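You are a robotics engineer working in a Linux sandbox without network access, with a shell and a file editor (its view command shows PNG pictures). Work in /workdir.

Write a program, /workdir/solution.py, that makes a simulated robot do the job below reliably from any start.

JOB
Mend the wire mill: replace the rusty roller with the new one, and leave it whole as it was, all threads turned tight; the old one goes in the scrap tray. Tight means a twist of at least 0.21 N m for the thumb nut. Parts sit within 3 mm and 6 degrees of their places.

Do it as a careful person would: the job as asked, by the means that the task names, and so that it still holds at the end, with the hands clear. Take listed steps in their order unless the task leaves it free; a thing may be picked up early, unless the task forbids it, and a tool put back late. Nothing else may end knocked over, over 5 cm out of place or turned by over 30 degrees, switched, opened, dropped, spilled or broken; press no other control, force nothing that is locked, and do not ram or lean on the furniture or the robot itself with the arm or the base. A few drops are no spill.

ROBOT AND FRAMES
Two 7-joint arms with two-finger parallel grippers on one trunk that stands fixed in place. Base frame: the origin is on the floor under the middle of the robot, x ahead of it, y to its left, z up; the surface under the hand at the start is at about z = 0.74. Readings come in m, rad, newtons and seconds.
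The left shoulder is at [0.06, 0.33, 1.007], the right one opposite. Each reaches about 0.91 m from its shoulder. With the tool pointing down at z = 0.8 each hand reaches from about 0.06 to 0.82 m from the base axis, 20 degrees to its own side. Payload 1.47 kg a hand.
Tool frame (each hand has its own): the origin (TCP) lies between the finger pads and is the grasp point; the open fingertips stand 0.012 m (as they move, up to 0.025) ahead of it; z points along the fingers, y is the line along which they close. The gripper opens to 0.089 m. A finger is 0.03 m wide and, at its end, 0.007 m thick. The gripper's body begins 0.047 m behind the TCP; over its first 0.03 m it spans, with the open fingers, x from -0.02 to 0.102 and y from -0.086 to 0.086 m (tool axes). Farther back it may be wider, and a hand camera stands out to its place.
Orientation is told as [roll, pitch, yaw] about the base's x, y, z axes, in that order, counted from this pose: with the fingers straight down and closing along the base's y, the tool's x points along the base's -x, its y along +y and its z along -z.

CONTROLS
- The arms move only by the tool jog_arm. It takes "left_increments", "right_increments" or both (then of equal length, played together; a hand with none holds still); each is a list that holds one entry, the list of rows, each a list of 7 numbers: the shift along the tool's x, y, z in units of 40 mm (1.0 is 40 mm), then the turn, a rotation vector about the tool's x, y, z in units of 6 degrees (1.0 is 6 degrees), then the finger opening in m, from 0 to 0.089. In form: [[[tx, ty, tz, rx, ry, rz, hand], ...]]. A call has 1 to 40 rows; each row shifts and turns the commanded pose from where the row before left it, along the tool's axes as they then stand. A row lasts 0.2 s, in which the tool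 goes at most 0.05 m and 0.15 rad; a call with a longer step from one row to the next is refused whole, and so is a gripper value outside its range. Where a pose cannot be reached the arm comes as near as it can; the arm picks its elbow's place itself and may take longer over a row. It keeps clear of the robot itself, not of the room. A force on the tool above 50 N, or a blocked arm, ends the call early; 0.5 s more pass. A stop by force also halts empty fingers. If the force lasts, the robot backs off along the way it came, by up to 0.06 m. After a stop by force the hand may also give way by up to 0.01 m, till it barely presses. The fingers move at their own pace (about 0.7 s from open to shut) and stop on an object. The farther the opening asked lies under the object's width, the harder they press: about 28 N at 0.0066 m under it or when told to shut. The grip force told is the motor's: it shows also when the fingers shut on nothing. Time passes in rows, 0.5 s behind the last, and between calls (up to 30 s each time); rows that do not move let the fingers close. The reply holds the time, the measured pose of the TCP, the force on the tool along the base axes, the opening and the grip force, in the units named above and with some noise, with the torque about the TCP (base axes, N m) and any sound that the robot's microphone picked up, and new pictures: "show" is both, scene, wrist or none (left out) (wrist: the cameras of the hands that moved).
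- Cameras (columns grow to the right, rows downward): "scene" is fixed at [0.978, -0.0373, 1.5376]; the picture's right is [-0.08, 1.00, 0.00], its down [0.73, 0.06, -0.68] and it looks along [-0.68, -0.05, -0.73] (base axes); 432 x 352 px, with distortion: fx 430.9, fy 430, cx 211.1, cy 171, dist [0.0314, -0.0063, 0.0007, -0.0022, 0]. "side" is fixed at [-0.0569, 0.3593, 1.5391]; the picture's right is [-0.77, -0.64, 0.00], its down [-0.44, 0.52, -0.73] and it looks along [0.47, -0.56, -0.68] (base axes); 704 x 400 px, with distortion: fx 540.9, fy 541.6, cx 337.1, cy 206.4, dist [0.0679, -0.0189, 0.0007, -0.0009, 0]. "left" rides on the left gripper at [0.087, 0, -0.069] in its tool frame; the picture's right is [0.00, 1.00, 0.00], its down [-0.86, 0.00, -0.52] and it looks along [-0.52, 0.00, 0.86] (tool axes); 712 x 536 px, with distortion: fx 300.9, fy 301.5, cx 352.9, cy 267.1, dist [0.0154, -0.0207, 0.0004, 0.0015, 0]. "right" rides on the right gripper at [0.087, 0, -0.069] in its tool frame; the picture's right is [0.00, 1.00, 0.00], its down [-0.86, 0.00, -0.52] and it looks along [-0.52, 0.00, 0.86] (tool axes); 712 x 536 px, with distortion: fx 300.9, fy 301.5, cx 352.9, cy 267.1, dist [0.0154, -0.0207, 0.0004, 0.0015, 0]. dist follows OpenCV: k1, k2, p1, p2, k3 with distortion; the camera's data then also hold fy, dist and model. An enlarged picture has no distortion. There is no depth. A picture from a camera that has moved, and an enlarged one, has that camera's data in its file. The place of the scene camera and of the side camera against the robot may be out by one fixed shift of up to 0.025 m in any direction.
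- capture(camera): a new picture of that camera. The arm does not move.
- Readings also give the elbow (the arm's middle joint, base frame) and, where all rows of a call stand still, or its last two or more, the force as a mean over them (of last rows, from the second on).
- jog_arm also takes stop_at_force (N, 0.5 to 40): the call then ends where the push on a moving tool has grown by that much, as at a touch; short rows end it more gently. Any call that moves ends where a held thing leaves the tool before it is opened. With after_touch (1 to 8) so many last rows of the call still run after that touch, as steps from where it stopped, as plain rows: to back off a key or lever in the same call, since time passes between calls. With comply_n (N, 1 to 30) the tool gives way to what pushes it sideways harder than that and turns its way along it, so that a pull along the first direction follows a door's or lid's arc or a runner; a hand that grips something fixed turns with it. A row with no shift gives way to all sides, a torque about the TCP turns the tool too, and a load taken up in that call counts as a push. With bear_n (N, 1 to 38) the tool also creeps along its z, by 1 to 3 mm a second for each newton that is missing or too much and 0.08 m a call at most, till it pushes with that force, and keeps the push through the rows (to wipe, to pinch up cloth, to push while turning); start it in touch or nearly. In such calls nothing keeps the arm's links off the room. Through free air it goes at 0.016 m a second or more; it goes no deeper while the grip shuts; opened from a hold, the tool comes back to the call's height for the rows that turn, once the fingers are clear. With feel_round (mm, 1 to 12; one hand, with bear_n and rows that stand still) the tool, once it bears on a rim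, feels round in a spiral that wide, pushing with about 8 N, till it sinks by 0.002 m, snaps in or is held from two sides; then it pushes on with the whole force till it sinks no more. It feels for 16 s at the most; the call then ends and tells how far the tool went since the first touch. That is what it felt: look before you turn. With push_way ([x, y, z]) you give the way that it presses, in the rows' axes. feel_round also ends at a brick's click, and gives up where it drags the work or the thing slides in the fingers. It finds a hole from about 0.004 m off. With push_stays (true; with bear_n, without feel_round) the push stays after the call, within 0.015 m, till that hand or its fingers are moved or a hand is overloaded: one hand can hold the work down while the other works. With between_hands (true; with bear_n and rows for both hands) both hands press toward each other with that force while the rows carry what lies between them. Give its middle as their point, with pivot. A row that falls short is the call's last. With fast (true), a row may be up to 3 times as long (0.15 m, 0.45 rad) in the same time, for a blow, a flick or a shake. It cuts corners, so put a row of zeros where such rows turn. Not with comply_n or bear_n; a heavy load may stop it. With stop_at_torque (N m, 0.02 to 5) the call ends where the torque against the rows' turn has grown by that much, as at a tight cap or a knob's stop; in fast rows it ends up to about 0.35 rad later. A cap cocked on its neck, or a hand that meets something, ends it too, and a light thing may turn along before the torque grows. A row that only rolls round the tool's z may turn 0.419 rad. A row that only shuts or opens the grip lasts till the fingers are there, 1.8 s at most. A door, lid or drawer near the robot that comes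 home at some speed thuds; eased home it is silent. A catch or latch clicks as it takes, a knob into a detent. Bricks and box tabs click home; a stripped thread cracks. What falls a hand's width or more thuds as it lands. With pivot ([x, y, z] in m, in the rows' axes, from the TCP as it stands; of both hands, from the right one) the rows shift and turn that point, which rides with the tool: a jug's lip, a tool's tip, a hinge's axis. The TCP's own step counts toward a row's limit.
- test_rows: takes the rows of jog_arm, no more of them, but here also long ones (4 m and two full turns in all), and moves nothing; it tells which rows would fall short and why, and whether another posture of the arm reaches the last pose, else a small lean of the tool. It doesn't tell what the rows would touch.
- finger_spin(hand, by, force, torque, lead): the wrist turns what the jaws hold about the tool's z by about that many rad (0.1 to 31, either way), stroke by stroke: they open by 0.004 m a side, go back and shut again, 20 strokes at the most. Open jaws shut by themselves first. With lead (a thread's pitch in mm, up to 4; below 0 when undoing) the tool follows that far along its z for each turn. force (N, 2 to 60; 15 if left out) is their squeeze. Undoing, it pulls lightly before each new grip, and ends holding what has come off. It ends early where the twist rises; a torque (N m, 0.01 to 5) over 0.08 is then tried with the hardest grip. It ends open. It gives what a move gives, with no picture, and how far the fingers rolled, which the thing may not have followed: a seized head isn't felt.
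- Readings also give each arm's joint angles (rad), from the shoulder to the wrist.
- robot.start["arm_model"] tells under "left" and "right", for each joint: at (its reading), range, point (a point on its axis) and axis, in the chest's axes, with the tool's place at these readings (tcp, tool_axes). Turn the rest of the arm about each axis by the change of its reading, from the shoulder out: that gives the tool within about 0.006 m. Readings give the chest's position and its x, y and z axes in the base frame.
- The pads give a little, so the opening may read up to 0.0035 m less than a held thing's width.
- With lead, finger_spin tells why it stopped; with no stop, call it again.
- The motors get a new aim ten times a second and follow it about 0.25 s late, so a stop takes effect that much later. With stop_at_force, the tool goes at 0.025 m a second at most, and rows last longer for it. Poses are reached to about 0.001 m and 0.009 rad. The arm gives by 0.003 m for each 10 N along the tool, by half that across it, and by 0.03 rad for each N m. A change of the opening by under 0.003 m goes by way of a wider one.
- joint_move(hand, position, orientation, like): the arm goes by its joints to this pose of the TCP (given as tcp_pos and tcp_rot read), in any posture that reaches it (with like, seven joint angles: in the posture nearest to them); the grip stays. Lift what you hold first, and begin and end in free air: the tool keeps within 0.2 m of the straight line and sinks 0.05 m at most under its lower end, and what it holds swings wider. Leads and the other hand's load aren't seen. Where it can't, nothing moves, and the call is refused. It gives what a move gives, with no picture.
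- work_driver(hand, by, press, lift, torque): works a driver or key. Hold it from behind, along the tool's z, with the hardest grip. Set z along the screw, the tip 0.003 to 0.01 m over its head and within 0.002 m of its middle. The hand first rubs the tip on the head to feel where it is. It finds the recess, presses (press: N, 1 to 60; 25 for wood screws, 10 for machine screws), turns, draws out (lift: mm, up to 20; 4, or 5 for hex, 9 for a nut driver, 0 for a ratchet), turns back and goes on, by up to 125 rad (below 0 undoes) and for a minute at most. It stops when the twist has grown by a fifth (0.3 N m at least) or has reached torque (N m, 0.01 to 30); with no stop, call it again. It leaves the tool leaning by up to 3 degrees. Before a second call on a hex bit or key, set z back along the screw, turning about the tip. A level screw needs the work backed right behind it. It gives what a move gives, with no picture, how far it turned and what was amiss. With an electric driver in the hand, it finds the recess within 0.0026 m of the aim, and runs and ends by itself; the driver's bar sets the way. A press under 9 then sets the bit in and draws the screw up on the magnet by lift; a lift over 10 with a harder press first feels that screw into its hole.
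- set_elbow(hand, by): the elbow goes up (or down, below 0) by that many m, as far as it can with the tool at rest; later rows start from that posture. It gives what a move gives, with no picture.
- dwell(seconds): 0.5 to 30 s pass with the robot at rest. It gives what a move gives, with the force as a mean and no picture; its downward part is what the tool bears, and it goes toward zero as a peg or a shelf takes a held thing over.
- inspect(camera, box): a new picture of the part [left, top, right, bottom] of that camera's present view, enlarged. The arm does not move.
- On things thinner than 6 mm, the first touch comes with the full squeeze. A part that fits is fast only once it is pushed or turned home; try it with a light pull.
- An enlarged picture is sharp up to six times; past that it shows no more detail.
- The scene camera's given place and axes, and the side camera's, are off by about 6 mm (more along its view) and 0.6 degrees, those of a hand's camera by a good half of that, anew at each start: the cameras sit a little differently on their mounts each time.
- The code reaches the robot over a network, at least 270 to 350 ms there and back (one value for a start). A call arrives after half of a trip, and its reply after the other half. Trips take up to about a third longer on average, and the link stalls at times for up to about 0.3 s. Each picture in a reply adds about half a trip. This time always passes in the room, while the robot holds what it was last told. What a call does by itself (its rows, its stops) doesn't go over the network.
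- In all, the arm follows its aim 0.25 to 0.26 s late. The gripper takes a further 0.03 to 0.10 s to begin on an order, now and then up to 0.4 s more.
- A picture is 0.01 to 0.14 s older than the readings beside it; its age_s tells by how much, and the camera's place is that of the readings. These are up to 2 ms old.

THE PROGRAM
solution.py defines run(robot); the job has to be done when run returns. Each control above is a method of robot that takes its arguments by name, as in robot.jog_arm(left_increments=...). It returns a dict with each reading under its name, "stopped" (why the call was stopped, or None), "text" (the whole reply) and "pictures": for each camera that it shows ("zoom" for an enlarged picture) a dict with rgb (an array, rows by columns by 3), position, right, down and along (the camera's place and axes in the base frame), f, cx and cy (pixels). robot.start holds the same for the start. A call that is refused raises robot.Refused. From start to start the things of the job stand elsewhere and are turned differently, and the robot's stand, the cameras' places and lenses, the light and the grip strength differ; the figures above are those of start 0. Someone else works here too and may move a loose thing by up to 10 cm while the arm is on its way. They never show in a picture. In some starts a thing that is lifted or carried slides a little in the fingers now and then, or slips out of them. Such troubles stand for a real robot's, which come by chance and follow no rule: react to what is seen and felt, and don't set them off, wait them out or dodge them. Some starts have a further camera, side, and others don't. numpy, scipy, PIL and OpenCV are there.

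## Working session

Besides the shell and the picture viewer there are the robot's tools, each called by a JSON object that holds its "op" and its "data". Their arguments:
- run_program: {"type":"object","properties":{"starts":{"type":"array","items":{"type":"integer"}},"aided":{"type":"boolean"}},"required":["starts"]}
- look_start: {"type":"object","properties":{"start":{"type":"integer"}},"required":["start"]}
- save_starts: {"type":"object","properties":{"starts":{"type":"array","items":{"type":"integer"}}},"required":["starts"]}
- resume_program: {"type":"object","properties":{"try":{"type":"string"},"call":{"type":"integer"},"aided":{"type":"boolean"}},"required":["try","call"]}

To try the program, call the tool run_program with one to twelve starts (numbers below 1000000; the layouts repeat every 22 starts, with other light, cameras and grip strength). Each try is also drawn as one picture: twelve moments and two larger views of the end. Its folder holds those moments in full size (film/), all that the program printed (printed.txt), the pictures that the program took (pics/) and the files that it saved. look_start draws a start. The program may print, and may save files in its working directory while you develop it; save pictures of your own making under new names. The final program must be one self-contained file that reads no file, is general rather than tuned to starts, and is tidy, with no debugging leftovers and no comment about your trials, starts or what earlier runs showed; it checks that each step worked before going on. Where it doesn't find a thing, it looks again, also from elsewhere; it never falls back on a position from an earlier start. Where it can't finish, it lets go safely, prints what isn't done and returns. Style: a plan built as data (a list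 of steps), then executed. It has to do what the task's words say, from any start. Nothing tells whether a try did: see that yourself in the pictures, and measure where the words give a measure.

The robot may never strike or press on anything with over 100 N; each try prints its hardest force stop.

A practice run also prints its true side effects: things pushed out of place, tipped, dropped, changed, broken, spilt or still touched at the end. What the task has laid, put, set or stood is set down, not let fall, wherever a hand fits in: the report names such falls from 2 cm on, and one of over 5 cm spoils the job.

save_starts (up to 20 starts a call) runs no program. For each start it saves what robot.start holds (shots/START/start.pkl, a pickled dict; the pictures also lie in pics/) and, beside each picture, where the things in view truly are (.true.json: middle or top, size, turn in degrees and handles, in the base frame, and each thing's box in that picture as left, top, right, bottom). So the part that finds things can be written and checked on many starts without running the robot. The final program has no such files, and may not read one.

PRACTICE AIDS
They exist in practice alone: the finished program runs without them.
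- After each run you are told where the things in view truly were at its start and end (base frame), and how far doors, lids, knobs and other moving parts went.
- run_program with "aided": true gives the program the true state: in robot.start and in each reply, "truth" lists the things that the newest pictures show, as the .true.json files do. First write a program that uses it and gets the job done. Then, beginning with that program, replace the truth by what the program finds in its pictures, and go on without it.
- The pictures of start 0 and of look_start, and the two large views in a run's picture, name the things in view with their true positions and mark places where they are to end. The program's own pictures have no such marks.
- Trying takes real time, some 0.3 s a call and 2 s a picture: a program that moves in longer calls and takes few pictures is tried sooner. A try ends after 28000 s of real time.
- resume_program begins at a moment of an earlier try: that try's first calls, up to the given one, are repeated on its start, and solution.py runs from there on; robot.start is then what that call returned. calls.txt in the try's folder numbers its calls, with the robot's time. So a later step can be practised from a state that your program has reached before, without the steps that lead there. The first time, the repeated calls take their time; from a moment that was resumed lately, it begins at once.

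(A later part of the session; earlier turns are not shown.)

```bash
            self.screw_on(name)
        self.go_to_nut(nut, 1)
        for wanted in TIGHT:
            self.regrip(nut, 1, 2.5)
            twists = [0.0]
            while len(twists) < 22 and np.mean(twists[-2:]) < wanted:
                arm.roll(0.16 if twists[-1] < wanted - 0.12 else 0.07, SHUT, rate=0.08)
                twists.append(arm.torque)
            note("twists", twists)  #DEV
            if np.mean(twists[-2:]) >= wanted:
                self.let_go(arm)
                self.look_at_seat(nut)
                return print(f"The {name} bears {np.mean(twists[-2:]):.2f} N m.")
        raise Trouble(f"the {name} does not get tight")

    def withdraw(self):
        """Leaves both hands empty and clear of everything."""
        arm = self.busy or self.arms[0]
        if arm.load and arm.holds_something():
            arm.feel(raised(arm.tool, TABLE_HEIGHT - arm.tool[2, 3]), 5)
        if arm.opening <= SHUT:
            self.let_go(arm)
        self.travel(arm, arm.rest())


# ------------------------------------------------------------------ the plan

PLAN = [
    ("find the mill, the scrap tray and the new roller", Job.survey, ()),
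    ("unscrew the crank-side nut", Job.unscrew, ("crank-side nut",)),
    ("unscrew the other nut", Job.unscrew, ("other nut",)),
    ("lift off the bridge", Job.take_out, ("bridge",)),
    ("take out the grooved roller", Job.take_out, ("grooved roller",)),
    ("lay the rusty roller in the scrap tray", Job.scrap, ("rusty roller",)),
    ("put in the new roller", Job.put_in, ("new roller",)),
    ("put back the grooved roller", Job.put_in, ("grooved roller",)),
    ("put back the bridge", Job.put_in, ("bridge",)),
    ("screw on the crank-side nut", Job.screw_on, ("crank-side nut",)),
    ("screw on the other nut", Job.screw_on, ("other nut",)),
    ("tighten the other nut", Job.tighten, ("other nut",)),
    ("tighten the crank-side nut", Job.tighten, ("crank-side nut",)),
]
ATTEMPTS = 8


def attempt(robot, what, *actions):
    """Runs actions and tells whether they worked; if they did not, prints why."""
    note("=====", what)  #DEV
    try:
        for action in actions:
            action()
        return True
    except (Trouble, robot.Refused) as trouble:
        print(f"Could not {what}: {trouble}.")
        note("TROUBLE", what, trouble)  #DEV
        return False


def run(robot):
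    job = Job(robot)
    note_job(job)  #DEV
    for number, (what, step, arguments) in enumerate(PLAN):
        action = partial(step, job, *arguments)
        if not any(attempt(robot, what, job.get_ready, action) for _ in range(ATTEMPTS)):
            attempt(robot, "put down what is in the hand", job.get_ready)
            print("Not done:", "; ".join(what for what, _, _ in PLAN[number:]) + ".")
            break
    else:
        print("The mill is mended.")
    attempt(robot, "withdraw the hand", job.withdraw)
EOF
sed -i 's/from functools import cached_property, lru_cache/from functools import cached_property, lru_cache, partial/' src/a_shapes.py
cat > dev/hooks.py <<'EOF'


# ---- DEV
import pickle as _pk, time as _tm
np.set_printoptions(suppress=True, linewidth=200, precision=3)
_LOG = open("log.txt", "w"); _VIEWS = []; _T = [0.0, 0]; _LAST = {}; _JOB = []
DROP = {"p": 0.0, "only": None, "max": 0, "n": 0}
def note(*a):
    print("%6.1f #%d" % tuple(_T), *a, file=_LOG, flush=True)
def note_job(job): _JOB[:] = [job]
def describe(P):
    if P is None: return "-"
    return "(%.4f %.4f %.4f y%.0f p%.0f r%.0f)" % (*P[:3, 3], heading(P) / DEG, -np.arcsin(np.clip(P[2, 0], -1, 1)) / DEG, roll_of(P) / DEG)
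def _truth(reply):
    _LAST["now"] = reply.get("truth")
    for t in reply.get("truth") or []:
        if "centre" in t:
            v = (tuple(t["centre"]), t.get("yaw"), t.get("tilt"))
            if v not in _LAST.setdefault(t["name"], [])[-2:]:
                _LAST[t["name"]].append(v); note("      truth", t["name"], *v)
def note_reply(arm, reply, rows, stop):
    s = arm.side; _T[0] = reply["t"]
    extra = " | ".join(l for l in reply["text"].split("\n") if not l.startswith(("t:", "left_", "right_", "chest")) and "joints allow" not in l)
    note("    jog", s[0], len(rows), stop or "", reply[s + "_tcp_pos"], np.degrees(reply[s + "_tcp_rot"]).round(1), "F", reply[s + "_contact_force"], "Tz", reply[s + "_ft_torque"][2], "w", arm.width, reply[s + "_grasp_force"], "q", np.round(reply[s + "_joint angles"], 2), extra[:200])
def note_view(bench, arm, view):
    _VIEWS.append(dict(call=_T[1], side=arm.side, tool=arm.tool, width=arm.width, mount=arm.mount.copy(), load=arm.load and arm.load.name, hold=arm.hold, truth=_LAST.get("now"),
                       reported=view.reported, things={n: (t.pose, t.mounted, t.fell_at) for n, t in bench.things.items()}))
    _pk.dump(_VIEWS, open("views.pkl", "wb")); note("view", arm.side, len(_VIEWS) - 1)
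def note_map(rough):
    cv2.imwrite("rough_map.png", (rough * 255).astype(np.uint8))
class _Spy:
    def __init__(s, r):
        s._r = r; s.start = r.start; s.Refused = r.Refused
        s.rng = np.random.default_rng([int(abs(x) * 1e4) for x in r.start["left_tcp_pos"]] + [int(r.start["pictures"]["left"]["f"] * 100), DROP.get("seed", 0)])
    def drop(s, k):
        key = [n for n in k if n.endswith("increments")][0]; rows = k[key][0]
        arm = [a for a in _JOB[0].arms if key.startswith(a.side)][0]
        if not arm.load or DROP["n"] >= DROP["max"] or len(rows) < 4 or len(k) > 1 or (DROP["only"] and not any(o in arm.load.name for o in DROP["only"])): return None
        if arm.load.fell_at is not None or sum(norm(r[:3]) for r in rows) < 1: return None
        hit = np.flatnonzero(s.rng.random(len(rows)) < DROP["p"])
        if not len(hit): return None
        i = min(hit[0], 33); DROP["n"] += 1
        rows = rows[:i] + [r[:6] + [0.045] for r in rows[i:i + 2]] + [[0] * 6 + [0.045]] + [[0] * 6 + [SHUT]] * 3
        o = s._r.jog_arm(**{key: [rows]}); note("DROPPED", arm.load.name, o[arm.side + "_tcp_pos"]); return o
    def __getattr__(s, n):
        f = getattr(s._r, n)
        def call(**k):
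            o = (n == "jog_arm" and DROP["p"] and s.drop(k)) or f(**k); _T[1] += 1
            if n == "capture": _truth(o)
            return o
        return call
_run = run
def run(robot):
    t0 = _tm.process_time(); _truth(robot.start)
    _run(_Spy(robot)); print("sim time", _T[0], "calls", _T[1], "cpu", round(_tm.process_time() - t0))
EOF
python3 - <<'EOF'
p='/workdir/dev/fake.py'; s=open(p).read()
def rep(a,b):
    global s
    assert s.count(a)==1,(a,s.count(a)); s=s.replace(a,b)
rep("h+'_ft_torque':[0,0,0]","h+'_ft_torque':[0,0,.4]")
rep("    def jog_arm(","""    def joint_move(s,hand,position,orientation,like):
        a=[a for a in s.job.arms if a.side==hand][0]; T=np.eye(4); T[:3,:3]=Rotation.from_euler('xyz',orientation).as_matrix(); T[:3,3]=position; s.tool[hand]=T@DOWN; s.wind[hand]=a.polar(T@DOWN)[3]; s.t+=3; return s.reply()
    def jog_arm(""")
rep("if c[2]>a.ceiling(c[0])+.002:","if a.headway(T)<-.002:")
rep("""ld=s.held.get(h); pts=np.concatenate([apply(P,s.job.things[n].skin) for n,P in s.true.items() if not ld or n!=ld[0]])
                g=s.job.clearance(pts,T,s.w[h],ld and s.job.things[ld[0]],ld and ld[1]); s.gap=min(s.gap,(round(g,4),round(s.t)))""",
"""ld=s.held.get(h); pts=np.concatenate([apply(P,s.job.things[n].shape.skin) for n,P in s.true.items() if not ld or n!=ld[0]])
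                g=clearance(pts,T,s.w[h],ld and s.job.things[ld[0]],ld and ld[1]); s.gap=min(s.gap,(round(g,4),round(s.t)))
                if ld: s.high+=.2*(T[2,3]>.86)""")
rep("s.picks=0","s.picks=0; s.high=0")
rep("def sight(self","""def dist(solid,points):
    over=np.abs(points-solid.centre)-solid.half; return norm(np.maximum(over,0),axis=-1)+np.minimum(over.max(axis=-1),0)
def clearance(points,tool,opening,load=None,hold=None):
    local=apply(inv(tool),points); local=local[norm(local[:,:2],axis=1)<.17]
    gaps=[dist(solid,local) for solid in gripper(round(opening/MM))+[Solid((20,115),(-18,18),(-130,-58))]]
    if load: gaps+=[dist(solid,apply(inv(hold),local)) for solid in load.shape.solids]
    return np.min(gaps,initial=.05)
def sight(self""")
rep("'picks',F.picks,","'picks',F.picks,'high %.0f'%F.high,")
rep("print(n,end=' ')","print(n,end=' '); _p=print; print=lambda *a,**k: None if 'bears' in str(a[0]) or 'mended' in str(a[0]) else _p(*a,**k)")
rep("    finally: Job=J","    finally: Job=J; print=_p")
open(p,'w').write(s)
EOF
python3 build.py && OMP_NUM_THREADS=1 FK=/tmp/fk timeout 280 python3 dev/fake.py "[9,15]" 2>&1 | tail -20 | cut -c1-250
```

```text
1734 lines
9     fitter left sim 634 picks 6 high 17 gap (np.float64(0.0149), 313) wind 149 cpu 16
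15 Could not screw on the crank-side nut: there is no clear way for the left hand.
Could not screw on the crank-side nut: there is no clear way for the left hand.
Could not screw on the crank-side nut: there is no clear way for the left hand.
Could not screw on the crank-side nut: there is no clear way for the left hand.
Could not screw on the crank-side nut: there is no clear way for the left hand.
Could not screw on the crank-side nut: there is no clear way for the left hand.
Could not screw on the crank-side nut: there is no clear way for the left hand.
Could not screw on the crank-side nut: there is no clear way for the left hand.
Not done: screw on the crank-side nut; screw on the other nut; tighten the other nut; tighten the crank-side nut.
    fitter left sim 588 picks 7 high 13 gap (np.float64(0.0072), 108) wind 149 cpu 18
```

```bash
cd /workdir && ls && wc -l src/*.py dev/*.py && cat build.py && cat src/a_shapes.py
```

```text
build.py
dev
e1.py
exp
lib0.py
mont.py
pics
runs
shots
solution.py
src
src_v1
start0
v
   353 src/a_shapes.py
   254 src/b_vision.py
   207 src/c_arm.py
   293 src/d_bench.py
   572 src/e_job.py
    12 dev/col.py
    26 dev/common.py
    81 dev/fake.py
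    68 dev/geo0.py
    55 dev/hooks.py
    11 dev/leaf.py
    51 dev/meas.py
    18 dev/plan.py
    11 dev/t1.py
    21 dev/t2.py
    13 dev/t3.py
     8 dev/t4.py
    16 dev/tr.py
  2070 total
import sys,glob
s=''.join(open(f).read() for f in sorted(glob.glob('/workdir/src/[a-z]_*.py')))
if 'final' in sys.argv: s=''.join(l for l in s.splitlines(True) if not l.rstrip().endswith('#DEV'))
else: s+=open('/workdir/dev/hooks.py').read()+''.join(open(f).read() for f in sys.argv[1:])
open('/workdir/solution.py','w').write(s); compile(s,'solution.py','exec'); print(len(s.splitlines()),'lines')
"""Mend the wire mill: swap the rusty roller for the new one and screw the mill together again.

The hand cameras find the things by fitting their known shapes to the pictures. PLAN, at the
end of the file, lists the steps of the job; each is checked, and tried again if it failed.
"""
import math
from collections import namedtuple
from functools import cached_property, lru_cache, partial
from itertools import product

import cv2
import numpy as np
from numpy.linalg import inv, norm
from scipy.ndimage import maximum_filter1d
from scipy.spatial.transform import Rotation

MM = 0.001
DEG = np.pi / 180
TURN = 2 * np.pi
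TABLE_HEIGHT = 0.74


class Trouble(Exception):
    """A step did not work out."""


# ------------------------------------------------------------------ poses (4 x 4 matrices)

def pose(place=(0, 0, 0), yaw=0.0):
    return twist([*place, 0, 0, yaw])


def tilt(roll=0.0, pitch=0.0):
    return twist([0, 0, 0, roll, pitch, 0])


def twist(step):
    """The pose with this shift and this rotation vector."""
    result = np.eye(4)
    result[:3, :3] = Rotation.from_rotvec(step[3:]).as_matrix()
    result[:3, 3] = step[:3]
    return result


def untwist(frame):
    return np.r_[frame[:3, 3], Rotation.from_matrix(frame[:3, :3]).as_rotvec()]


def apply(frame, points):
    return np.asarray(points) @ frame[:3, :3].T + frame[:3, 3]


def raised(frame, height):
    return pose((0, 0, height)) @ frame


def spun(frame, angle):
    """A pose turned about the vertical through its own origin."""
    return pose(frame[:3, 3], angle) @ pose(-frame[:3, 3]) @ frame


def heading(frame):
    return np.arctan2(frame[1, 0], frame[0, 0])


def roll_of(frame):
    return np.arctan2(frame[2, 1], frame[2, 2])


def lean(frame):
    """The angle between the frame's z and the vertical."""
    return np.arccos(np.clip(frame[2, 2], -1, 1))


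def apart(a, b):
    """The level distance between two poses."""
    return norm(a[:2, 3] - b[:2, 3])


def wrap(angle):
    return (angle + np.pi) % TURN - np.pi


def grid(*axes):
    return np.array(list(product(*[np.atleast_1d(axis) for axis in axes])), float)


def ring(radius, z, count=12):
    angle = np.arange(count) * TURN / count
    return np.c_[radius * np.cos(angle), radius * np.sin(angle), np.full(count, z)]


# ------------------------------------------------------------------ shapes (sizes in mm)

class Solid:
    """A box, or a cylinder along one of the axes. A hollow one only shows its rims."""

    def __init__(self, x, y, z, axis=None, bevel=1.0, hollow=False):
        low, high = np.sort([x, y, z], axis=1).T * MM
        self.centre, self.half = (low + high) / 2, (high - low) / 2
        self.axis, self.bevel, self.hollow = axis, bevel * MM, hollow

    def shifted(self, offset):
        spans = (self.centre + offset + np.outer([-1, 1], self.half)).T / MM
        return Solid(*spans, self.axis, self.bevel / MM, self.hollow)

    @cached_property
    def skin(self):
        """Points all over the surface."""
        spacing = max(7 * MM, self.half.max() / 12)
        unit = grid(*[np.linspace(-1, 1, int(2 * h / spacing) + 2) for h in self.half])
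        unit = unit[np.abs(unit).max(axis=1) == 1]
        if self.axis is not None:
            across = np.arange(3) != self.axis
            unit[:, across] /= np.maximum(norm(unit[:, across], axis=1), 1)[:, None]
        return self.centre + unit * self.half

    def hides(self, points, eye):
        """Whether the line of sight from each point to the eye passes through the solid."""
        half = (self.half - (0.6 if self.axis is None else 0.3) * MM)[:, None]
        start, way = (points - self.centre).T.copy(), (eye - points + 1e-9).T.copy()
        a, b = (-half - start) / way, (half - start) / way
        enter, leave = np.minimum(a, b).max(axis=0), np.maximum(a, b).min(axis=0)
        if self.axis is not None:
            across = np.arange(3) != self.axis
            start, way = start[across], way[across]
            square, mixed = (way * way).sum(axis=0), (start * way).sum(axis=0)
            root = mixed ** 2 - square * ((start * start).sum(axis=0) - half[across][0] ** 2)
            root = np.sqrt(np.maximum(root, 0))
            enter = np.maximum(enter, (-mixed - root) / square)
            leave = np.minimum(leave, (-mixed + root) / square)
        return (leave > np.maximum(enter, 0)) & (enter < 1)

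    def edges(self, eye):
        """Points on the edges that face the eye, and the directions of these edges."""
        found = []
        for a in range(3) if self.axis is None else [self.axis]:
            order = [a, (a + 1) % 3, (a + 2) % 3]
            half, sight = self.half[order], (eye - self.centre)[order]
            steps = np.linspace(-0.85, 0.85, min(int(half[0] / (2 * MM)) + 2, 24)) * half[0]
            rows = [np.c_[steps, np.tile([*corner, 1, 0, 0], (len(steps), 1))]
                    for corner in self.corners(half[1:], sight[1:])]
            if self.axis is not None:
                y, z, zero = ring(1, 0, int(half[1] / MM) + 14).T
                for end in (-half[0], half[0]):
                    shown = (sight[0] / end > 1) | (y * sight[1] + z * sight[2] > half[1])
                    rows.append(np.c_[zero + end, y * half[1], z * half[1], zero, -z, y][shown])
            found += [row.reshape(-1, 2, 3)[:, :, np.argsort(order)] for row in rows]
        found = np.concatenate(found) if found else np.zeros((0, 2, 3))
        return found[:, 0] + self.centre, found[:, 1]

    def corners(self, half, sight):
        """Where the edges along one axis cross the section across it, as seen from a point."""
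        if self.axis is not None:
            if norm(sight) <= half[0] or self.hollow:
                return []
            middle, wide = np.arctan2(sight[1], sight[0]), np.arccos(half[0] / norm(sight))
            return [half * (np.cos(a), np.sin(a)) for a in (middle - wide, middle + wide)]
        found = []
        for out in np.array([(-1, -1), (-1, 1), (1, -1), (1, 1)]):
            core = out * (half - self.bevel)
            view = sight - core
            faces = np.count_nonzero(out * view > 0)
            if faces == 1:
                grazing = view[::-1] * (-1, 1)
                out = grazing * (grazing @ out)
            if faces:
                found.append(core + self.bevel * out / np.hypot(*out))
        return found


def box(half_x, half_y, z, bevel=1.0):
    return Solid((-half_x, half_x), (-half_y, half_y), z, bevel=bevel)


def post(x, y, z, radius, hollow=False):
    return Solid((x - radius, x + radius), (y - radius, y + radius), z, axis=2, hollow=hollow)


def shaft(x, z, radius):
    return Solid(x, (-radius, radius), (z - radius, z + radius), axis=0)


def mirrored(make):
    return [solid for side in (-1, 1) for solid in make(side)]


class Shape:
    """Solids, and what tells them in a picture.

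    Patches are (colour, weight, points); a weight below zero asks for any other colour. Lines are
    (direction, weight, points), and help where glare bleaches the colours. Rolls are the angles
    about its x in which the shape can lie on the table.
    """

    def __init__(self, solids, patches, lines=(), rolls=(0,)):
        self.solids, self.patches, self.lines = solids, patches, lines
        self.rolls = np.array(rolls) * DEG
        self.skin = np.concatenate([solid.skin for solid in solids])
        self.rest = -self.skin[:, 2].min()

    def resting(self, frame, level=TABLE_HEIGHT):
        """A pose let down till the shape touches a level surface."""
        return raised(frame, level - apply(frame, self.skin)[:, 2].min())

    def lying(self, frame):
        """The nearest pose in which the shape lies still on the table."""
        roll = self.rolls[np.abs(wrap(self.rolls - roll_of(frame))).argmin()]
        return self.resting(pose(frame[:3, 3], heading(frame)) @ tilt(roll))


STUD_X, STUD_TOP, THREAD_PITCH = 79, 146, 1.25 * MM

# The mill's origin is on the table between its studs, and its x points to the crank.
MILL = Shape(
    [box(99.3, 50, (0, 14), 2), box(37, 20.5, (0, 46), 2), shaft((104, 151), 28, 8.6)]
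    + mirrored(lambda s: [
        Solid((s * 36.7, s * 53), (-28, 28), (0, 60)),
        Solid((s * 36.7, s * 53), (-28, -12.2), (0, 114), bevel=1.5),
        Solid((s * 36.7, s * 53), (12.2, 28), (0, 114), bevel=1.5),
        post(s * STUD_X, 0, (0, 124), 8.9), post(s * STUD_X, 0, (124, STUD_TOP - 0.5), 3.4),
        post(s * 82, -36, (0, 15), 7), post(s * 82, 36, (0, 15), 7)]),
    [("blue", 1, grid((-93, -65, -30, 0, 30, 65, 93), (-43, 43), 14)),
     ("blue", 1, grid((-54, -36, -18, 0, 18, 36, 54), (-10, 10), 136)),
     ("blue", -1, np.r_[grid((-90, -45, 0, 45, 90), (-64, 64), 0),
                        grid((-113, 113), (-40, 40), 0)]),
     ("blue", -1, grid((-87, -71, 71, 87), (-7, 7), 153)),
     ("dark", 0.6, grid((118, 130, 142), (-3, 3), 34)),
     ("dark", -0.6, grid((-118, -130, -142), (-3, 3), 34))])

TRAY = Shape(
    [box(84, 46, (0, 4))] + mirrored(lambda s: [
        Solid((-80, 80), (s * 44.5, s * 47.5), (0, 24), bevel=0.5),
        Solid((s * 82, s * 85), (-42, 42), (0, 24), bevel=0.5)]),
    [("red", 1, grid(np.linspace(-75, 75, 6), (-38, 0, 38), 20)),
     ("red", -1, np.r_[grid((-60, 0, 60), (-60, 60), 20), grid((-97, 97), (-25, 25), 20)])])

# The leaflet's face leans back; as an obstacle it counts as a flight of steps.
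LEAFLET_LEAN = 27 * DEG


def on_leaflet(across, up):
    x, slant = grid(across, up).T
    return np.c_[x, slant * np.sin(LEAFLET_LEAN) - 94.5, slant * np.cos(LEAFLET_LEAN)]


LEAFLET = Shape(
    [Solid((-220, 220), (z * np.tan(LEAFLET_LEAN) - 102, 100), (z, z + 23))
     for z in np.arange(12) * 23],
    [("blue", 1, np.r_[on_leaflet((-172, -150), (180, 195)), on_leaflet((-55, -25), (45, 80)),
                       on_leaflet((68, 110, 155), (48, 87))]),
     ("grey", 1, np.r_[on_leaflet(np.linspace(-198, 198, 7), (12, 135, 288)),
                       on_leaflet((-200, 45, 200), (40, 70, 100))]),
     ("blue", -1, np.r_[on_leaflet((-200, -108, 45, 185), (50, 90)),
                        on_leaflet((-160, -30, 110), (15, 135))]),
     ("grey", -0.5, grid(np.linspace(-190, 190, 7), -108, 0))])

BRIDGE = Shape(
    [box(94.7, 16, (-6, 6), 0.5)] + mirrored(lambda s: [
        Solid((s * 38, s * 52), (-9, 9), (-10, -6)), post(s * STUD_X, 0, (5, 6), 5, hollow=True)]),
    [("blue", 1, grid((-89, -60, -30, 0, 30, 60, 89), (-10, 10), 6)),
     ("blue", -1, np.r_[grid((-80, -40, 0, 40, 80), (-28, 28), 0), grid((-106, 106), (-8, 8), 0)])],
    rolls=(0, 180, 90, -90))

# The nut's origin is the middle of its head.
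NUT = Shape(
    [post(0, 0, (-5.8, 5.8), 15.5), post(0, 0, (-11, -5.8), 8.9),
     post(0, 0, (5, 5.8), 4.3, hollow=True), post(0, 0, (-11, -10.2), 4.3, hollow=True)],
    [("brass", 1, ring(10.5, 5.8)), ("brass", -1, ring(26, 5.8))],
    [(90 + 30 * k, 0.25, point[None]) for k, point in enumerate(ring(15.5, 5.8))],
    rolls=(0, 180, 90))


def roller(barrel):
    """A roller has its origin in the middle of its barrel, and its x points to its gear."""
    return Shape(
        [shaft((-35.4, 35.4), 0, 14.9), shaft((-55.4, -53), 0, 5.9), shaft((55.7, 64), 0, 15)]
        + mirrored(lambda s: [Solid((s * 36.8, s * 53), (-11, 11), (-15.3, 15.3), bevel=1.5)]),
        [(barrel, 1, grid((-26, -13, 0, 13, 26), (-4, 4), 15)),
         ("brass", 0.6, grid((-48, -42, 42, 48), (-6, 0, 6), 15)),
         ("brass", -0.6, np.r_[grid((-45, 45), (-33, 33), 8), grid((-74, 76), (-6, 6), 8)]),
         ("dark", 0.4, grid((59, 62), (-8, 0, 8), 15)),
         ("dark", -0.4, grid((-59, -62), (-8, 0, 8), 15))],
        [(90, 2, grid((-53, -37, 37, 53), (-6, 0, 6), 15)),
         (0, 1, grid((-48, -42, 42, 48), (-11, 11), 15)),
         (0, 1, grid((-26, -13, 0, 13, 26), (-15.5, 15.5), 0)),
         (90, 0.5, grid(64, (-9, 0, 9), 8)),
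         (90, -1, grid((-20, -10, 0, 10, 20), (-6, 6), 15))],
        rolls=(0, 80, -80))


@lru_cache(maxsize=None)
def gripper(opening):
    """The hand's solids in its tool frame, with the fingers this many mm apart."""
    gap = opening / 2
    tip = 55 * np.sqrt(1 - ((opening - 18) / 110) ** 2) - 30
    return mirrored(lambda s: [
        Solid((-16, 16), (s * gap, s * (gap + 8)), (tip - 15, tip)),
        Solid((-16, 16), (s * gap, s * (gap + 14)), (tip - 35, tip - 15)),
        Solid((-16, 16), (s * gap, s * (gap + 28)), (tip - 50, tip - 35)),
        Solid((-16, 16), (s * gap, s * (gap + 42)), (-100, tip - 50))]) + [
        box(38, 50, (-230, -47)), Solid((-65, 0), (-35, 35), (-150, -90))]


@lru_cache(maxsize=None)
def hand_skin(opening):
    """Points on the hand, its camera and its wrist, and on the fingers when they grip."""
    solids = gripper(round(opening / MM)) + [
        Solid((-16, 16), (-22, 22), (15, 24.6)), Solid((20, 115), (-18, 18), (-130, -58)),
        post(0, 0, (-300, -205), 115)]
    return np.concatenate([solid.skin for solid in solids])


class Thing:
    """Something on the table: its shape, where it is, and for a part its seat in the mill."""

    def __init__(self, name, shape, seat=None):
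        self.name, self.shape = name, shape
        self.seat = None if seat is None else pose(np.array(seat) * MM)
        self.pose = None
        self.mounted = False
        self.fell_at = None             # where it left the fingers, till it is laid down again
        self.height = 0.0               # of a nut on its stud, over its seat


class Terrain:
    """How high the things stand, as a map of the space in front of the robot."""

    CELL, CORNER, CELLS = 2 * MM, np.array([0.0, -0.9]), (600, 900)

    def __init__(self, things):
        self.maps = {0: np.full(self.CELLS[::-1], TABLE_HEIGHT, np.float32)}
        skins = [apply(thing.pose, solid.skin) for thing in things for solid in thing.shape.solids]
        for skin in sorted(skins, key=lambda skin: skin[:, 2].max()):
            cv2.fillConvexPoly(self.maps[0], cv2.convexHull(self.cells(skin)), skin[:, 2].max())

    def cells(self, points):
        cells = np.rint((points[:, :2] - self.CORNER) / self.CELL).astype(np.int32)
        return np.clip(cells, 0, np.array(self.CELLS, np.int32) - 1)

    def heights(self, points, margin=0.0):
        """The height of the highest thing within a margin round each point."""
        reach = round(margin / self.CELL)
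        if reach not in self.maps:
            disc = cv2.getStructuringElement(cv2.MORPH_ELLIPSE, (2 * reach + 1,) * 2)
            self.maps[reach] = cv2.dilate(self.maps[0], disc)
        x, y = self.cells(points).T
        return self.maps[reach][y, x]

    def headroom(self, frame, skin, margin, floor=TABLE_HEIGHT):
        """How far a body can sink from a pose, keeping a margin on all sides."""
        points = apply(frame, skin)
        return (points[:, 2] - np.maximum(self.heights(points, margin), floor)).min()
```

```bash
cd /workdir && cat src/b_vision.py src/c_arm.py
```

```text
# ------------------------------------------------------------------ pictures

Sighting = namedtuple("Sighting", "score pose")
Outline = namedtuple("Outline", "pixels normals by_pose by_mount share")
UNSEEN = Sighting(0.0, None)


def ramp(values, low, high):
    return np.clip((values - low) / (high - low), 0, 1)


def sample(image, pixels):
    """Interpolates an image at a two-dimensional array of pixel positions."""
    return cv2.remap(image, pixels.astype(np.float32), None, cv2.INTER_LINEAR,
                     borderMode=cv2.BORDER_REPLICATE)


def edge_strength(slopes, normals):
    """By how much a picture changes more across lines with these normals than along them."""
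    xx, xy, yy = np.moveaxis(slopes, -1, 0)
    nx, ny = np.moveaxis(normals, -1, 0)
    across = np.maximum(xx * nx * nx + 2 * xy * nx * ny + yy * ny * ny, 0)
    return np.maximum(np.sqrt(across) - np.sqrt(np.maximum(xx + yy - across, 0)), 0)


def normals_of(tangents):
    x, y = np.moveaxis(tangents, -1, 0)
    length = np.hypot(x, y) + 1e-9
    return np.stack([-y / length, x / length], axis=-1)


def colour_maps(rgb):
    """How well each pixel fits each named colour, judged against the wood around it."""
    r, g, b = np.log(cv2.GaussianBlur(rgb.astype(np.float32), (0, 0), 0.8) + 8).transpose(2, 0, 1)
    warmth, redness, light = r - b, r - 2 * g + b, (r + g + b) / 3
    wood = (warmth > -0.05) & (warmth < 1) & (redness < 0.12) & (light > np.median(light) - 0.5)

    def over_wood(values):
        usual = np.median(values[wood]) if wood.any() else np.median(values)
        coarse = np.where(wood, values - usual, 0)[::4, ::4]
        coarse = cv2.medianBlur(np.clip(128 + 100 * coarse, 0, 255).astype(np.uint8), 35)
        local = (cv2.resize(coarse, values.shape[::-1]).astype(np.float32) - 128) / 100
        return values - usual - local

    warmer, redder, lighter = over_wood(warmth), over_wood(redness), over_wood(light)
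    blue, red = ramp(-warmth, 0.15, 0.35), ramp(redder, 0.15, 0.35)
    dark = ramp(-lighter, 0.5, 1.1) * ramp(-warmer, -0.1, 0.1) * ramp(warmth, -0.7, -0.4)
    brass = ramp(warmer, 0.08, 0.3) * ramp(-redder, -0.1, 0.05)
    gleam = ramp(r, np.log(240), np.log(258)) * ramp(lighter, 0.03, 0.15)
    grey = np.maximum(ramp(-warmer, 0.03, 0.15), ramp(-warmth, -0.2, -0.1))
    return {"blue": blue, "red": red, "dark": dark, "brass": np.maximum(brass, gleam),
            "rust": ramp(warmer, 0.1, 0.3) * ramp(redder, 0.0, 0.12),
            "grey": grey * (1 - blue) * (1 - dark)}


class View:
    """A picture of a hand camera. Its mount corrects the camera pose that the robot reports."""

    def __init__(self, picture, mount, hand):
        self.rgb, self.mount, self.hand = picture["rgb"], mount, hand
        axes = np.c_[picture["right"], picture["down"], picture["along"]]
        self.reported = twist([*picture["position"], *Rotation.from_matrix(axes).as_rotvec()])
        self.focal = np.array([picture["f"], picture.get("fy", picture["f"])])
        self.middle = np.array([picture["cx"], picture["cy"]])
        self.distortion = picture.get("dist", np.zeros(5))

    @property
    def camera(self):
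        return self.reported @ twist(self.mount)

    @cached_property
    def colours(self):
        return colour_maps(self.rgb)

    @cached_property
    def slopes(self):
        """The structure tensor (xx, xy, yy) of the picture's colours."""
        image = cv2.GaussianBlur(np.sqrt(self.rgb.astype(np.float32) / 255), (0, 0), 0.7)
        dy, dx = np.gradient(image, axis=(0, 1))
        return np.dstack([(dx * dx).sum(axis=2), (dx * dy).sum(axis=2), (dy * dy).sum(axis=2)])

    def pixels(self, local):
        """Projects points given in the camera's frame."""
        x, y = local[:, :2].T / np.maximum(local[:, 2], 0.001)
        k1, k2, p1, p2, k3 = self.distortion
        r2 = np.minimum(x * x + y * y, 2.5)
        gain = 1 + r2 * (k1 + r2 * (k2 + r2 * k3))
        return self.middle + self.focal * np.c_[x * gain + 2 * p1 * x * y + p2 * (r2 + 2 * x * x),
                                                y * gain + 2 * p2 * x * y + p1 * (r2 + 2 * y * y)]

    def project(self, points, blockers):
        """The pixels of points in the base frame, and which of the points are in plain view.

        Blockers are (pose, solids) pairs that may stand in the way, as the own hand does.
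        """
        camera = self.camera
        pixels = self.pixels(apply(inv(camera), points))
        size = np.array(self.rgb.shape[1::-1])
        shown = np.flatnonzero(((pixels > 3) & (pixels < size - 4)).all(axis=1))
        for frame, solids in [self.hand, *blockers]:
            local, eye = apply(inv(frame), points[shown]), apply(inv(frame), camera[:3, 3])
            hidden = np.zeros(len(shown), bool)
            for solid in solids:
                if not solid.hollow:
                    hidden |= solid.hides(local, eye)
            shown = shown[~hidden]
        return pixels, np.isin(np.arange(len(points)), shown)

    def outline(self, solids, frame, blockers):
        """The visible edges, and how each moves across itself with the pose and the mount."""
        to_camera = inv(self.camera) @ frame
        eye = inv(to_camera)[:3, 3]
        points, ways = map(np.concatenate, zip(*[solid.edges(eye) for solid in solids]))
        clear = apply(frame, points)[:, 2] > TABLE_HEIGHT + 2.5 * MM
        clear &= ~np.any([s.hides(points, eye) for s in solids if not s.hollow], axis=0)
        points, ways = points[clear], ways[clear]
        pixels, shown = self.project(apply(frame, points), blockers)
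        points, ways, pixels = points[shown], ways[shown], pixels[shown]
        local = apply(to_camera, points)
        rates = np.dstack([self.pixels(local + step) - pixels for step in np.eye(3) * 1e-6]) * 1e6
        normals = normals_of(np.einsum("nij,nj->ni", rates, ways @ to_camera[:3, :3].T))
        rate = np.einsum("ni,nij->nj", normals, rates)
        own_rate = rate @ to_camera[:3, :3]
        return Outline(pixels, normals, np.c_[own_rate, np.cross(points, own_rate)],
                       -np.c_[rate, np.cross(local, rate)], shown.sum() / max(len(shown), 1))

    def contrast(self, outline, offsets):
        """The strength of edges that run along the outline, at these offsets across it."""
        pixels = outline.pixels[:, None] + offsets[:, None] * outline.normals[:, None]
        return edge_strength(sample(self.slopes, pixels), outline.normals[:, None])

    def nearest_edges(self, outline, reach):
        """The offset of the clearest edge near each outline point, and the weight it deserves."""
        offsets = np.arange(-reach - 0.5, reach + 0.6, 0.5)
        strength = self.contrast(outline, offsets)
        left, middle, right = strength[:, :-2], strength[:, 1:-1], strength[:, 2:]
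        peaks = middle * (middle >= np.maximum(left, right))
        best = (peaks * np.exp(-(offsets[1:-1] / reach) ** 2)).argmax(axis=1)
        at = np.arange(len(best)), best
        bend = np.minimum(left[at] - 2 * middle[at] + right[at], -1e-6)
        found = offsets[best + 1] + np.clip(0.25 * (left[at] - right[at]) / bend, -0.5, 0.5)
        return found, ramp(peaks[at], 0.008, 0.03) / (1 + (2 * found / reach) ** 2)

    def vote(self, outline, spread):
        """Of many pose changes within the spread, the one that lays the outline on most edges."""
        trials = np.random.default_rng(0).uniform(-1, 1, (1500, 6)) * spread
        shifts = outline.by_pose[::len(outline.pixels) // 400 + 1] @ trials.T
        reach = int(min(np.abs(shifts).max(), 90)) + 1
        strength = self.contrast(outline, np.arange(-reach, reach + 1.0))
        strength = strength[::len(outline.pixels) // 400 + 1]
        strength = cv2.GaussianBlur(strength / (strength + 0.04), (0, 1), 0.5 + shifts.std() / 5,
                                    sigmaY=0.1)
        index = np.clip(np.rint(shifts).astype(int) + reach, 0, 2 * reach)
        return trials[np.take_along_axis(strength, index, axis=1).sum(axis=0).argmax()]

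    def fit(self, solids, frame, spread, blockers):
        """Moves a pose, by about the spread in each of its own axes, onto the picture's edges."""
        moved = np.zeros(6)
        for scale, reach in ((1, 0), (0.45, 0), (0.2, 0), (0, 3), (0, 2), (0, 2)):
            outline = self.outline(solids, frame, blockers)
            if len(outline.pixels) < 15:
                return UNSEEN
            if scale:
                step = self.vote(outline, spread * scale)
            else:
                found, weight = self.nearest_edges(outline, reach)
                step = solve(outline.by_pose, found, weight, moved, spread / 2)
            frame, moved = frame @ twist(step), moved + step
        return Sighting(weight.mean() * ramp(outline.share, 0.2, 0.6), frame)

    def likeness(self, shape, frame, blockers):
        """How well the colours at a pose agree with a shape's patches: 1 at best."""
        total = best = 0.0
        if lean(frame) > 50 * DEG:
            frame = pose(frame[:3, 3], heading(frame))
        for colour, weight, points in shape.patches:
            pixels, shown = self.project(apply(frame, points * MM), blockers)
            values = sample(self.colours[colour], pixels[None])[0]
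            total += weight * (values * shown).mean()
            best += max(weight, 0) * max(shown.mean(), 0.5)
        return total / best

    def sweep(self, shape, centre, radius, blockers, count, floor=TABLE_HEIGHT):
        """The poses on a level, near a place, where a shape's patches and lines fit best."""
        height = floor + shape.rest
        size = max(np.abs(points[:, :2]).max() for _, _, points in shape.patches) * MM
        cell = max(2.5 * MM, size / 30, radius / 130)
        pad = int(1.5 * size / cell)
        width = 2 * int(radius / cell) + 1
        knots = (width + 2 * pad) // 4 + 1
        corner = centre - (width // 2 + pad) * cell
        plane = corner + (grid(range(knots), range(knots)) * 4 + 1.5) * cell
        blur = max(1.0, 0.5 * cell * self.focal[0] / (self.camera[2, 3] - height))
        slopes = cv2.GaussianBlur(self.slopes, (0, 0), blur)

        @lru_cache(maxsize=None)
        def seen_at(level):
            points = np.c_[plane, np.full(len(plane), height + level * MM)]
            pixels, shown = self.project(points, blockers)
            coarse = np.c_[pixels, shown].reshape(knots, knots, 3).astype(np.float32)
            fine = cv2.resize(coarse, None, fx=4, fy=4)
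            return fine[..., :2], fine[..., 2], np.gradient(fine[..., :2], axis=(0, 1))

        @lru_cache(maxsize=None)
        def layer(cue, level):
            pixels, shown, (along_x, along_y) = seen_at(level)
            if cue in self.colours:
                values = sample(self.colours[cue], pixels)
            else:
                normals = normals_of(math.cos(cue * DEG) * along_x + math.sin(cue * DEG) * along_y)
                values = ramp(edge_strength(sample(slopes, pixels), normals), 0.003, 0.03)
            return cv2.GaussianBlur((values * shown).astype(np.float32), (0, 0), 0.6)

        yaws = np.arange(0, 360, 5)
        scores = np.zeros((len(yaws), width, width), np.float32)
        for score, yaw in zip(scores, yaws):
            lines = [(15 * round((way + yaw) / 15) % 180, *rest) for way, *rest in shape.lines]
            for cue, weight, points in shape.patches + lines:
                cells = np.rint(apply(pose(yaw=yaw * DEG), points)[:, :2] * MM / cell).astype(int)
                for (i, j), z in zip(cells + pad, points[:, 2]):
                    values = layer(cue, round(z))[i:i + width, j:j + width]
                    cv2.scaleAdd(values, weight / len(points), score, score)
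        poses = []
        for _ in range(count):
            k, i, j = np.unravel_index(scores.argmax(), scores.shape)
            place = corner + np.array([i + pad, j + pad]) * cell
            poses.append(pose((*place, height), yaws[k] * DEG))
            alike = np.abs(wrap((yaws - yaws[k]) * DEG)) < (25 * DEG if shape is not NUT else TURN)
            scores[alike, max(i - 5, 0):i + 6, max(j - 5, 0):j + 6] = -9
        return poses


def solve(rates, found, weight, moved, leeway):
    """The least-squares step onto the found edges; leeway limits how far it strays in all."""
    stiffness = 2 / np.maximum(leeway, 1e-7)
    weight = np.sqrt(weight)
    return np.linalg.lstsq(np.r_[rates * weight[:, None], np.diag(stiffness)],
                           np.r_[found * weight, -moved * stiffness], rcond=None)[0]


def spread(x=0.0, y=0.0, z=0.0, roll=0.0, pitch=0.0, yaw=0.0):
    """How far a pose may be off along (mm) and about (degrees) its own axes."""
    return np.r_[np.array([x, y, z]) * MM, np.array([roll, pitch, yaw]) * DEG]


def level_spread(frame, *level):
    """A spread along and about the base's axes, told in the axes of a pose."""
    return (spread(*level).reshape(2, 3) @ np.abs(spun(frame, -heading(frame))[:3, :3])).ravel()


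def best(sightings):
    return max(sightings, key=lambda sighting: sighting.score, default=UNSEEN)


# ------------------------------------------------------------------ arms

DOWN = np.diag([-1.0, 1.0, -1.0, 1.0])
ARM_LENGTH = 0.6483                     # from the shoulder to the wrist
HAND_LENGTH, WRIST_OFFSET = 0.247, 0.076
ROLL_RANGE = 2.6                        # of the last joint, either way
OPEN, AJAR, SHUT = 0.048, 0.041, 0.02


def between(start, end, step):
    """Poses from one to another, at most a step and a row's turn apart."""
    change = untwist(inv(start) @ end)
    count = math.ceil(max(norm(change[:3]) / step, norm(change[3:]) / 0.14, 1))
    turns = [twist([0, 0, 0, *change[3:] * k / count]) for k in range(1, count + 1)]
    return [start @ pose(change[:3] * k / count) @ turn for k, turn in enumerate(turns, 1)]


class Arm:
    """One arm with its camera. Its wind is the hand's yaw, counted from the way the arm points."""

    def __init__(self, robot, side):
        self.robot, self.side = robot, side
        start, model = robot.start, robot.start["arm_model"][side]
        self.shoulder = start["chest position"] + np.array(model["point"][0]) @ start["chest axes"]
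        self.pan_sign = np.sign(model["axis"][0][2])
        self.roll_sign = np.sign(np.dot(model["axis"][6], model["tool_axes"][2]))
        self.read(start)
        self.opening = min(self.width, 0.089)
        self.mount = np.zeros(6)
        self.load = self.hold = None    # the thing in the hand, and its pose in the tool frame
        self.first_view = View(start["pictures"][side], self.mount, self.body())
        self.camera_to_tool = inv(self.first_view.reported) @ self.tool

    def read(self, reply):
        self.tool = np.eye(4)
        self.tool[:3, :3] = Rotation.from_euler("xyz", reply[self.side + "_tcp_rot"]).as_matrix()
        self.tool[:3, 3] = reply[self.side + "_tcp_pos"]
        self.tool = self.tool @ DOWN
        self.width = reply[self.side + "_gripper_width"]
        self.torque = reply[self.side + "_ft_torque"][2]
        self.joints = reply[self.side + "_joint angles"]
        self.last_joint = self.joints[6] * self.roll_sign

    def body(self):
        return self.tool, gripper(round(self.width / MM))

    def skin(self):
        """Points on the hand and its load, in the tool frame."""
        if self.load:
            return np.r_[hand_skin(AJAR), apply(self.hold, self.load.shape.skin)]
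        return hand_skin(max(self.opening, OPEN))

    def look(self):
        picture = self.robot.capture(camera=self.side)["pictures"][self.side]
        view = View(picture, self.mount, None)
        self.tool = view.reported @ self.camera_to_tool
        view.hand = self.body()
        return view

    def holds_something(self):
        return self.opening <= SHUT < self.width - 3 * MM

    # -- reach

    def polar(self, tool):
        """Radius, bearing, height and wind of a tool pose."""
        x, y = tool[:2, 3] - self.shoulder[:2]
        bearing = math.atan2(y, x)
        wind = (heading(tool @ DOWN) - bearing) % TURN
        return np.array([math.hypot(x, y), bearing, tool[2, 3], wind])

    def unpolar(self, radius, bearing, height, wind, *slant):
        place = self.shoulder[:2] + radius * np.array([np.cos(bearing), np.sin(bearing)])
        level = pose((*place, height), bearing + wind)
        return (level @ twist([0, 0, 0, *slant]) if slant else level) @ DOWN

    def wrist(self, tool):
        """Where the wrist is for a tool pose, as seen from the shoulder."""
        axis = tool[:3, 2]
        behind = tool[:3, 3] - HAND_LENGTH * axis - self.shoulder
        across = behind - (behind @ axis) * axis
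        return behind - WRIST_OFFSET * across / norm(across)

    def headway(self, tool):
        """How much higher than a pose the hand can get."""
        x, y, z = self.wrist(tool)
        return math.sqrt(max(ARM_LENGTH ** 2 - x * x - y * y, 0)) - z

    def strain(self, tool):
        """How awkward a pose is for this arm; over 1 it is out of reach."""
        wrist = self.wrist(tool)
        if norm(wrist) > ARM_LENGTH - MM:
            return np.inf
        _, bearing, _, wind = self.polar(tool)
        inward = -bearing * np.sign(self.shoulder[1])
        return max(abs(wind - np.pi) / (135 * DEG), inward / (80 * DEG),
                   0.15 / norm(wrist[:2]), (norm(wrist) - 0.45) / 0.22)

    def above(self, tool, height):
        """A pose raised by a height, or by as much as the arm can."""
        return raised(tool, np.clip(self.headway(tool), 0, height))

    def behind(self, tool, distance):
        """A pose drawn back along the fingers by a distance, or by as much as the arm can."""
        return tool @ pose((0, 0, -np.clip(self.headway(tool), 0, distance)))

    def lookout(self, place, height, wind):
        """The upright pose at this height that is nearest to a place."""
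        radius, bearing = self.polar(pose((*place, 0)))[:2]
        rise = height + HAND_LENGTH - self.shoulder[2]
        farthest = np.sqrt(ARM_LENGTH ** 2 - rise ** 2) + WRIST_OFFSET - 0.02
        return self.unpolar(np.clip(radius, 0.28, farthest), bearing, height, wind)

    def rest(self):
        return self.unpolar(0.3, 25 * DEG * np.sign(self.shoulder[1]), 1.1, np.pi)

    def routes(self, goal):
        """Yields rows of poses that lead to a goal. They differ in where the hand turns."""
        start, end = [np.r_[self.polar(tool), untwist(spun(tool, -heading(tool @ DOWN)) @ DOWN)[3:]]
                      for tool in (self.tool, goal)]
        start[3] += TURN * round((np.pi - self.last_joint - start[3]) / TURN)
        inner = np.r_[0.4, (start[1:3] + end[1:3]) / 2]
        turn_at = [[np.r_[place[:3], start[3:]], np.r_[place[:3], end[3:]]]
                   for place in (start, end, inner)]
        for corners in [[start, end]] + [[start, *turn, end] for turn in turn_at]:
            points = [start]
            for a, b in zip(corners, corners[1:]):
                change = b - a
                length = np.hypot(change[0], change[1] * max(a[0], b[0]))
                angle = np.hypot(change[1] + change[3], norm(change[4:]))
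                count = math.ceil(max(length / 0.025, angle / 0.13, np.abs(change).max()))
                points += list(np.linspace(a, b, count + 1)[1:])
            yield [self.unpolar(*point) for point in points]

    # -- moves

    def swing(self, goal):
        """Goes to an upright pose by the joints, and ends with the elbow squarely over the arm."""
        _, bearing, _, wind = self.polar(goal)
        like = [bearing * self.pan_sign, 0, 0, self.joints[3], 0, self.joints[5],
                (np.pi - wind) * self.roll_sign]
        orientation = Rotation.from_matrix((goal @ DOWN)[:3, :3]).as_euler("xyz")
        reply = self.robot.joint_move(hand=self.side, position=goal[:3, 3].tolist(),
                                      orientation=orientation.tolist(), like=[*map(float, like)])
        self.read(reply)
        note_reply(self, reply, [], "swing")  #DEV

    def jog(self, steps, opening=None, **stop):
        """Sets the fingers, then makes the steps. Tells whether the stop asked for ended them."""
        if opening is not None and opening != self.opening:
            self.opening, steps = opening, [np.zeros(6), *steps]
        if not len(steps):
            return False
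        units = np.repeat([0.04, 6 * DEG], 3)
        rows = [[*map(float, step / units), float(self.opening)] for step in steps]
        reply = self.robot.jog_arm(**{self.side + "_increments": [rows]}, **stop)
        self.read(reply)
        note_reply(self, reply, rows, stop)  #DEV
        if self.load and not self.holds_something():
            raise Trouble(f"the {self.load.name} slipped out of the {self.side} hand")
        if reply["stopped"] and not (stop and "asked" in reply["stopped"]):
            raise Trouble(f"the {self.side} arm was stopped: {reply['stopped']}")
        return bool(reply["stopped"])

    def grip(self, opening):
        self.jog([], opening)

    def follow(self, poses, step=0.035, **stop):
        """Goes through the poses. Tells whether the stop asked for ended the move."""
        poses = poses[:1] + [p for a, b in zip(poses, poses[1:]) for p in between(a, b, step)]
        while poses:
            poses = between(self.tool, poses[0], step) + poses[1:]
            chain, poses = [self.tool] + poses[:40], poses[40:]
            if self.jog([untwist(inv(a) @ b) for a, b in zip(chain, chain[1:])], **stop):
                return True
            if self.miss(chain[-1]) > 15 * MM:
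                raise Trouble(f"the {self.side} arm fell short of its aim")
        return False

    def miss(self, goal):
        """How far the hand is from a pose, with a degree counting as about a millimetre."""
        error = untwist(inv(goal) @ self.tool)
        return max(norm(error[:3]), 0.06 * norm(error[3:]))

    def settle(self, goal, within=0.5 * MM):
        """Goes to a pose in free air, and corrects what the joints' play leaves over."""
        for _ in range(4):
            if self.miss(goal) > within:
                self.follow([goal], 0.02)
        note("settle", untwist(inv(goal) @ self.tool) / np.repeat([MM, DEG], 3))  #DEV

    def feel(self, goal, force, step=5 * MM):
        """Moves slowly to a pose. Tells whether something held the hand back on the way."""
        return self.follow([goal], step, stop_at_force=force) or self.miss(goal) > 3 * MM

    def roll_room(self, way):
        """How far the hand can still roll clockwise (way 1) or anticlockwise (-1)."""
        return ROLL_RANGE - way * self.last_joint

    def roll(self, angle, opening, advance=0.0, rate=0.41, **stop):
        """Rolls the hand clockwise. Returns the angle made and whether the stop ended it."""
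        before, count = self.last_joint, math.ceil(abs(angle) / rate + 1e-9)
        steps = [np.array([0, 0, advance, 0, 0, angle]) / count] * count
        stopped = self.jog(steps, opening, **stop)
        return self.last_joint - before, stopped
```

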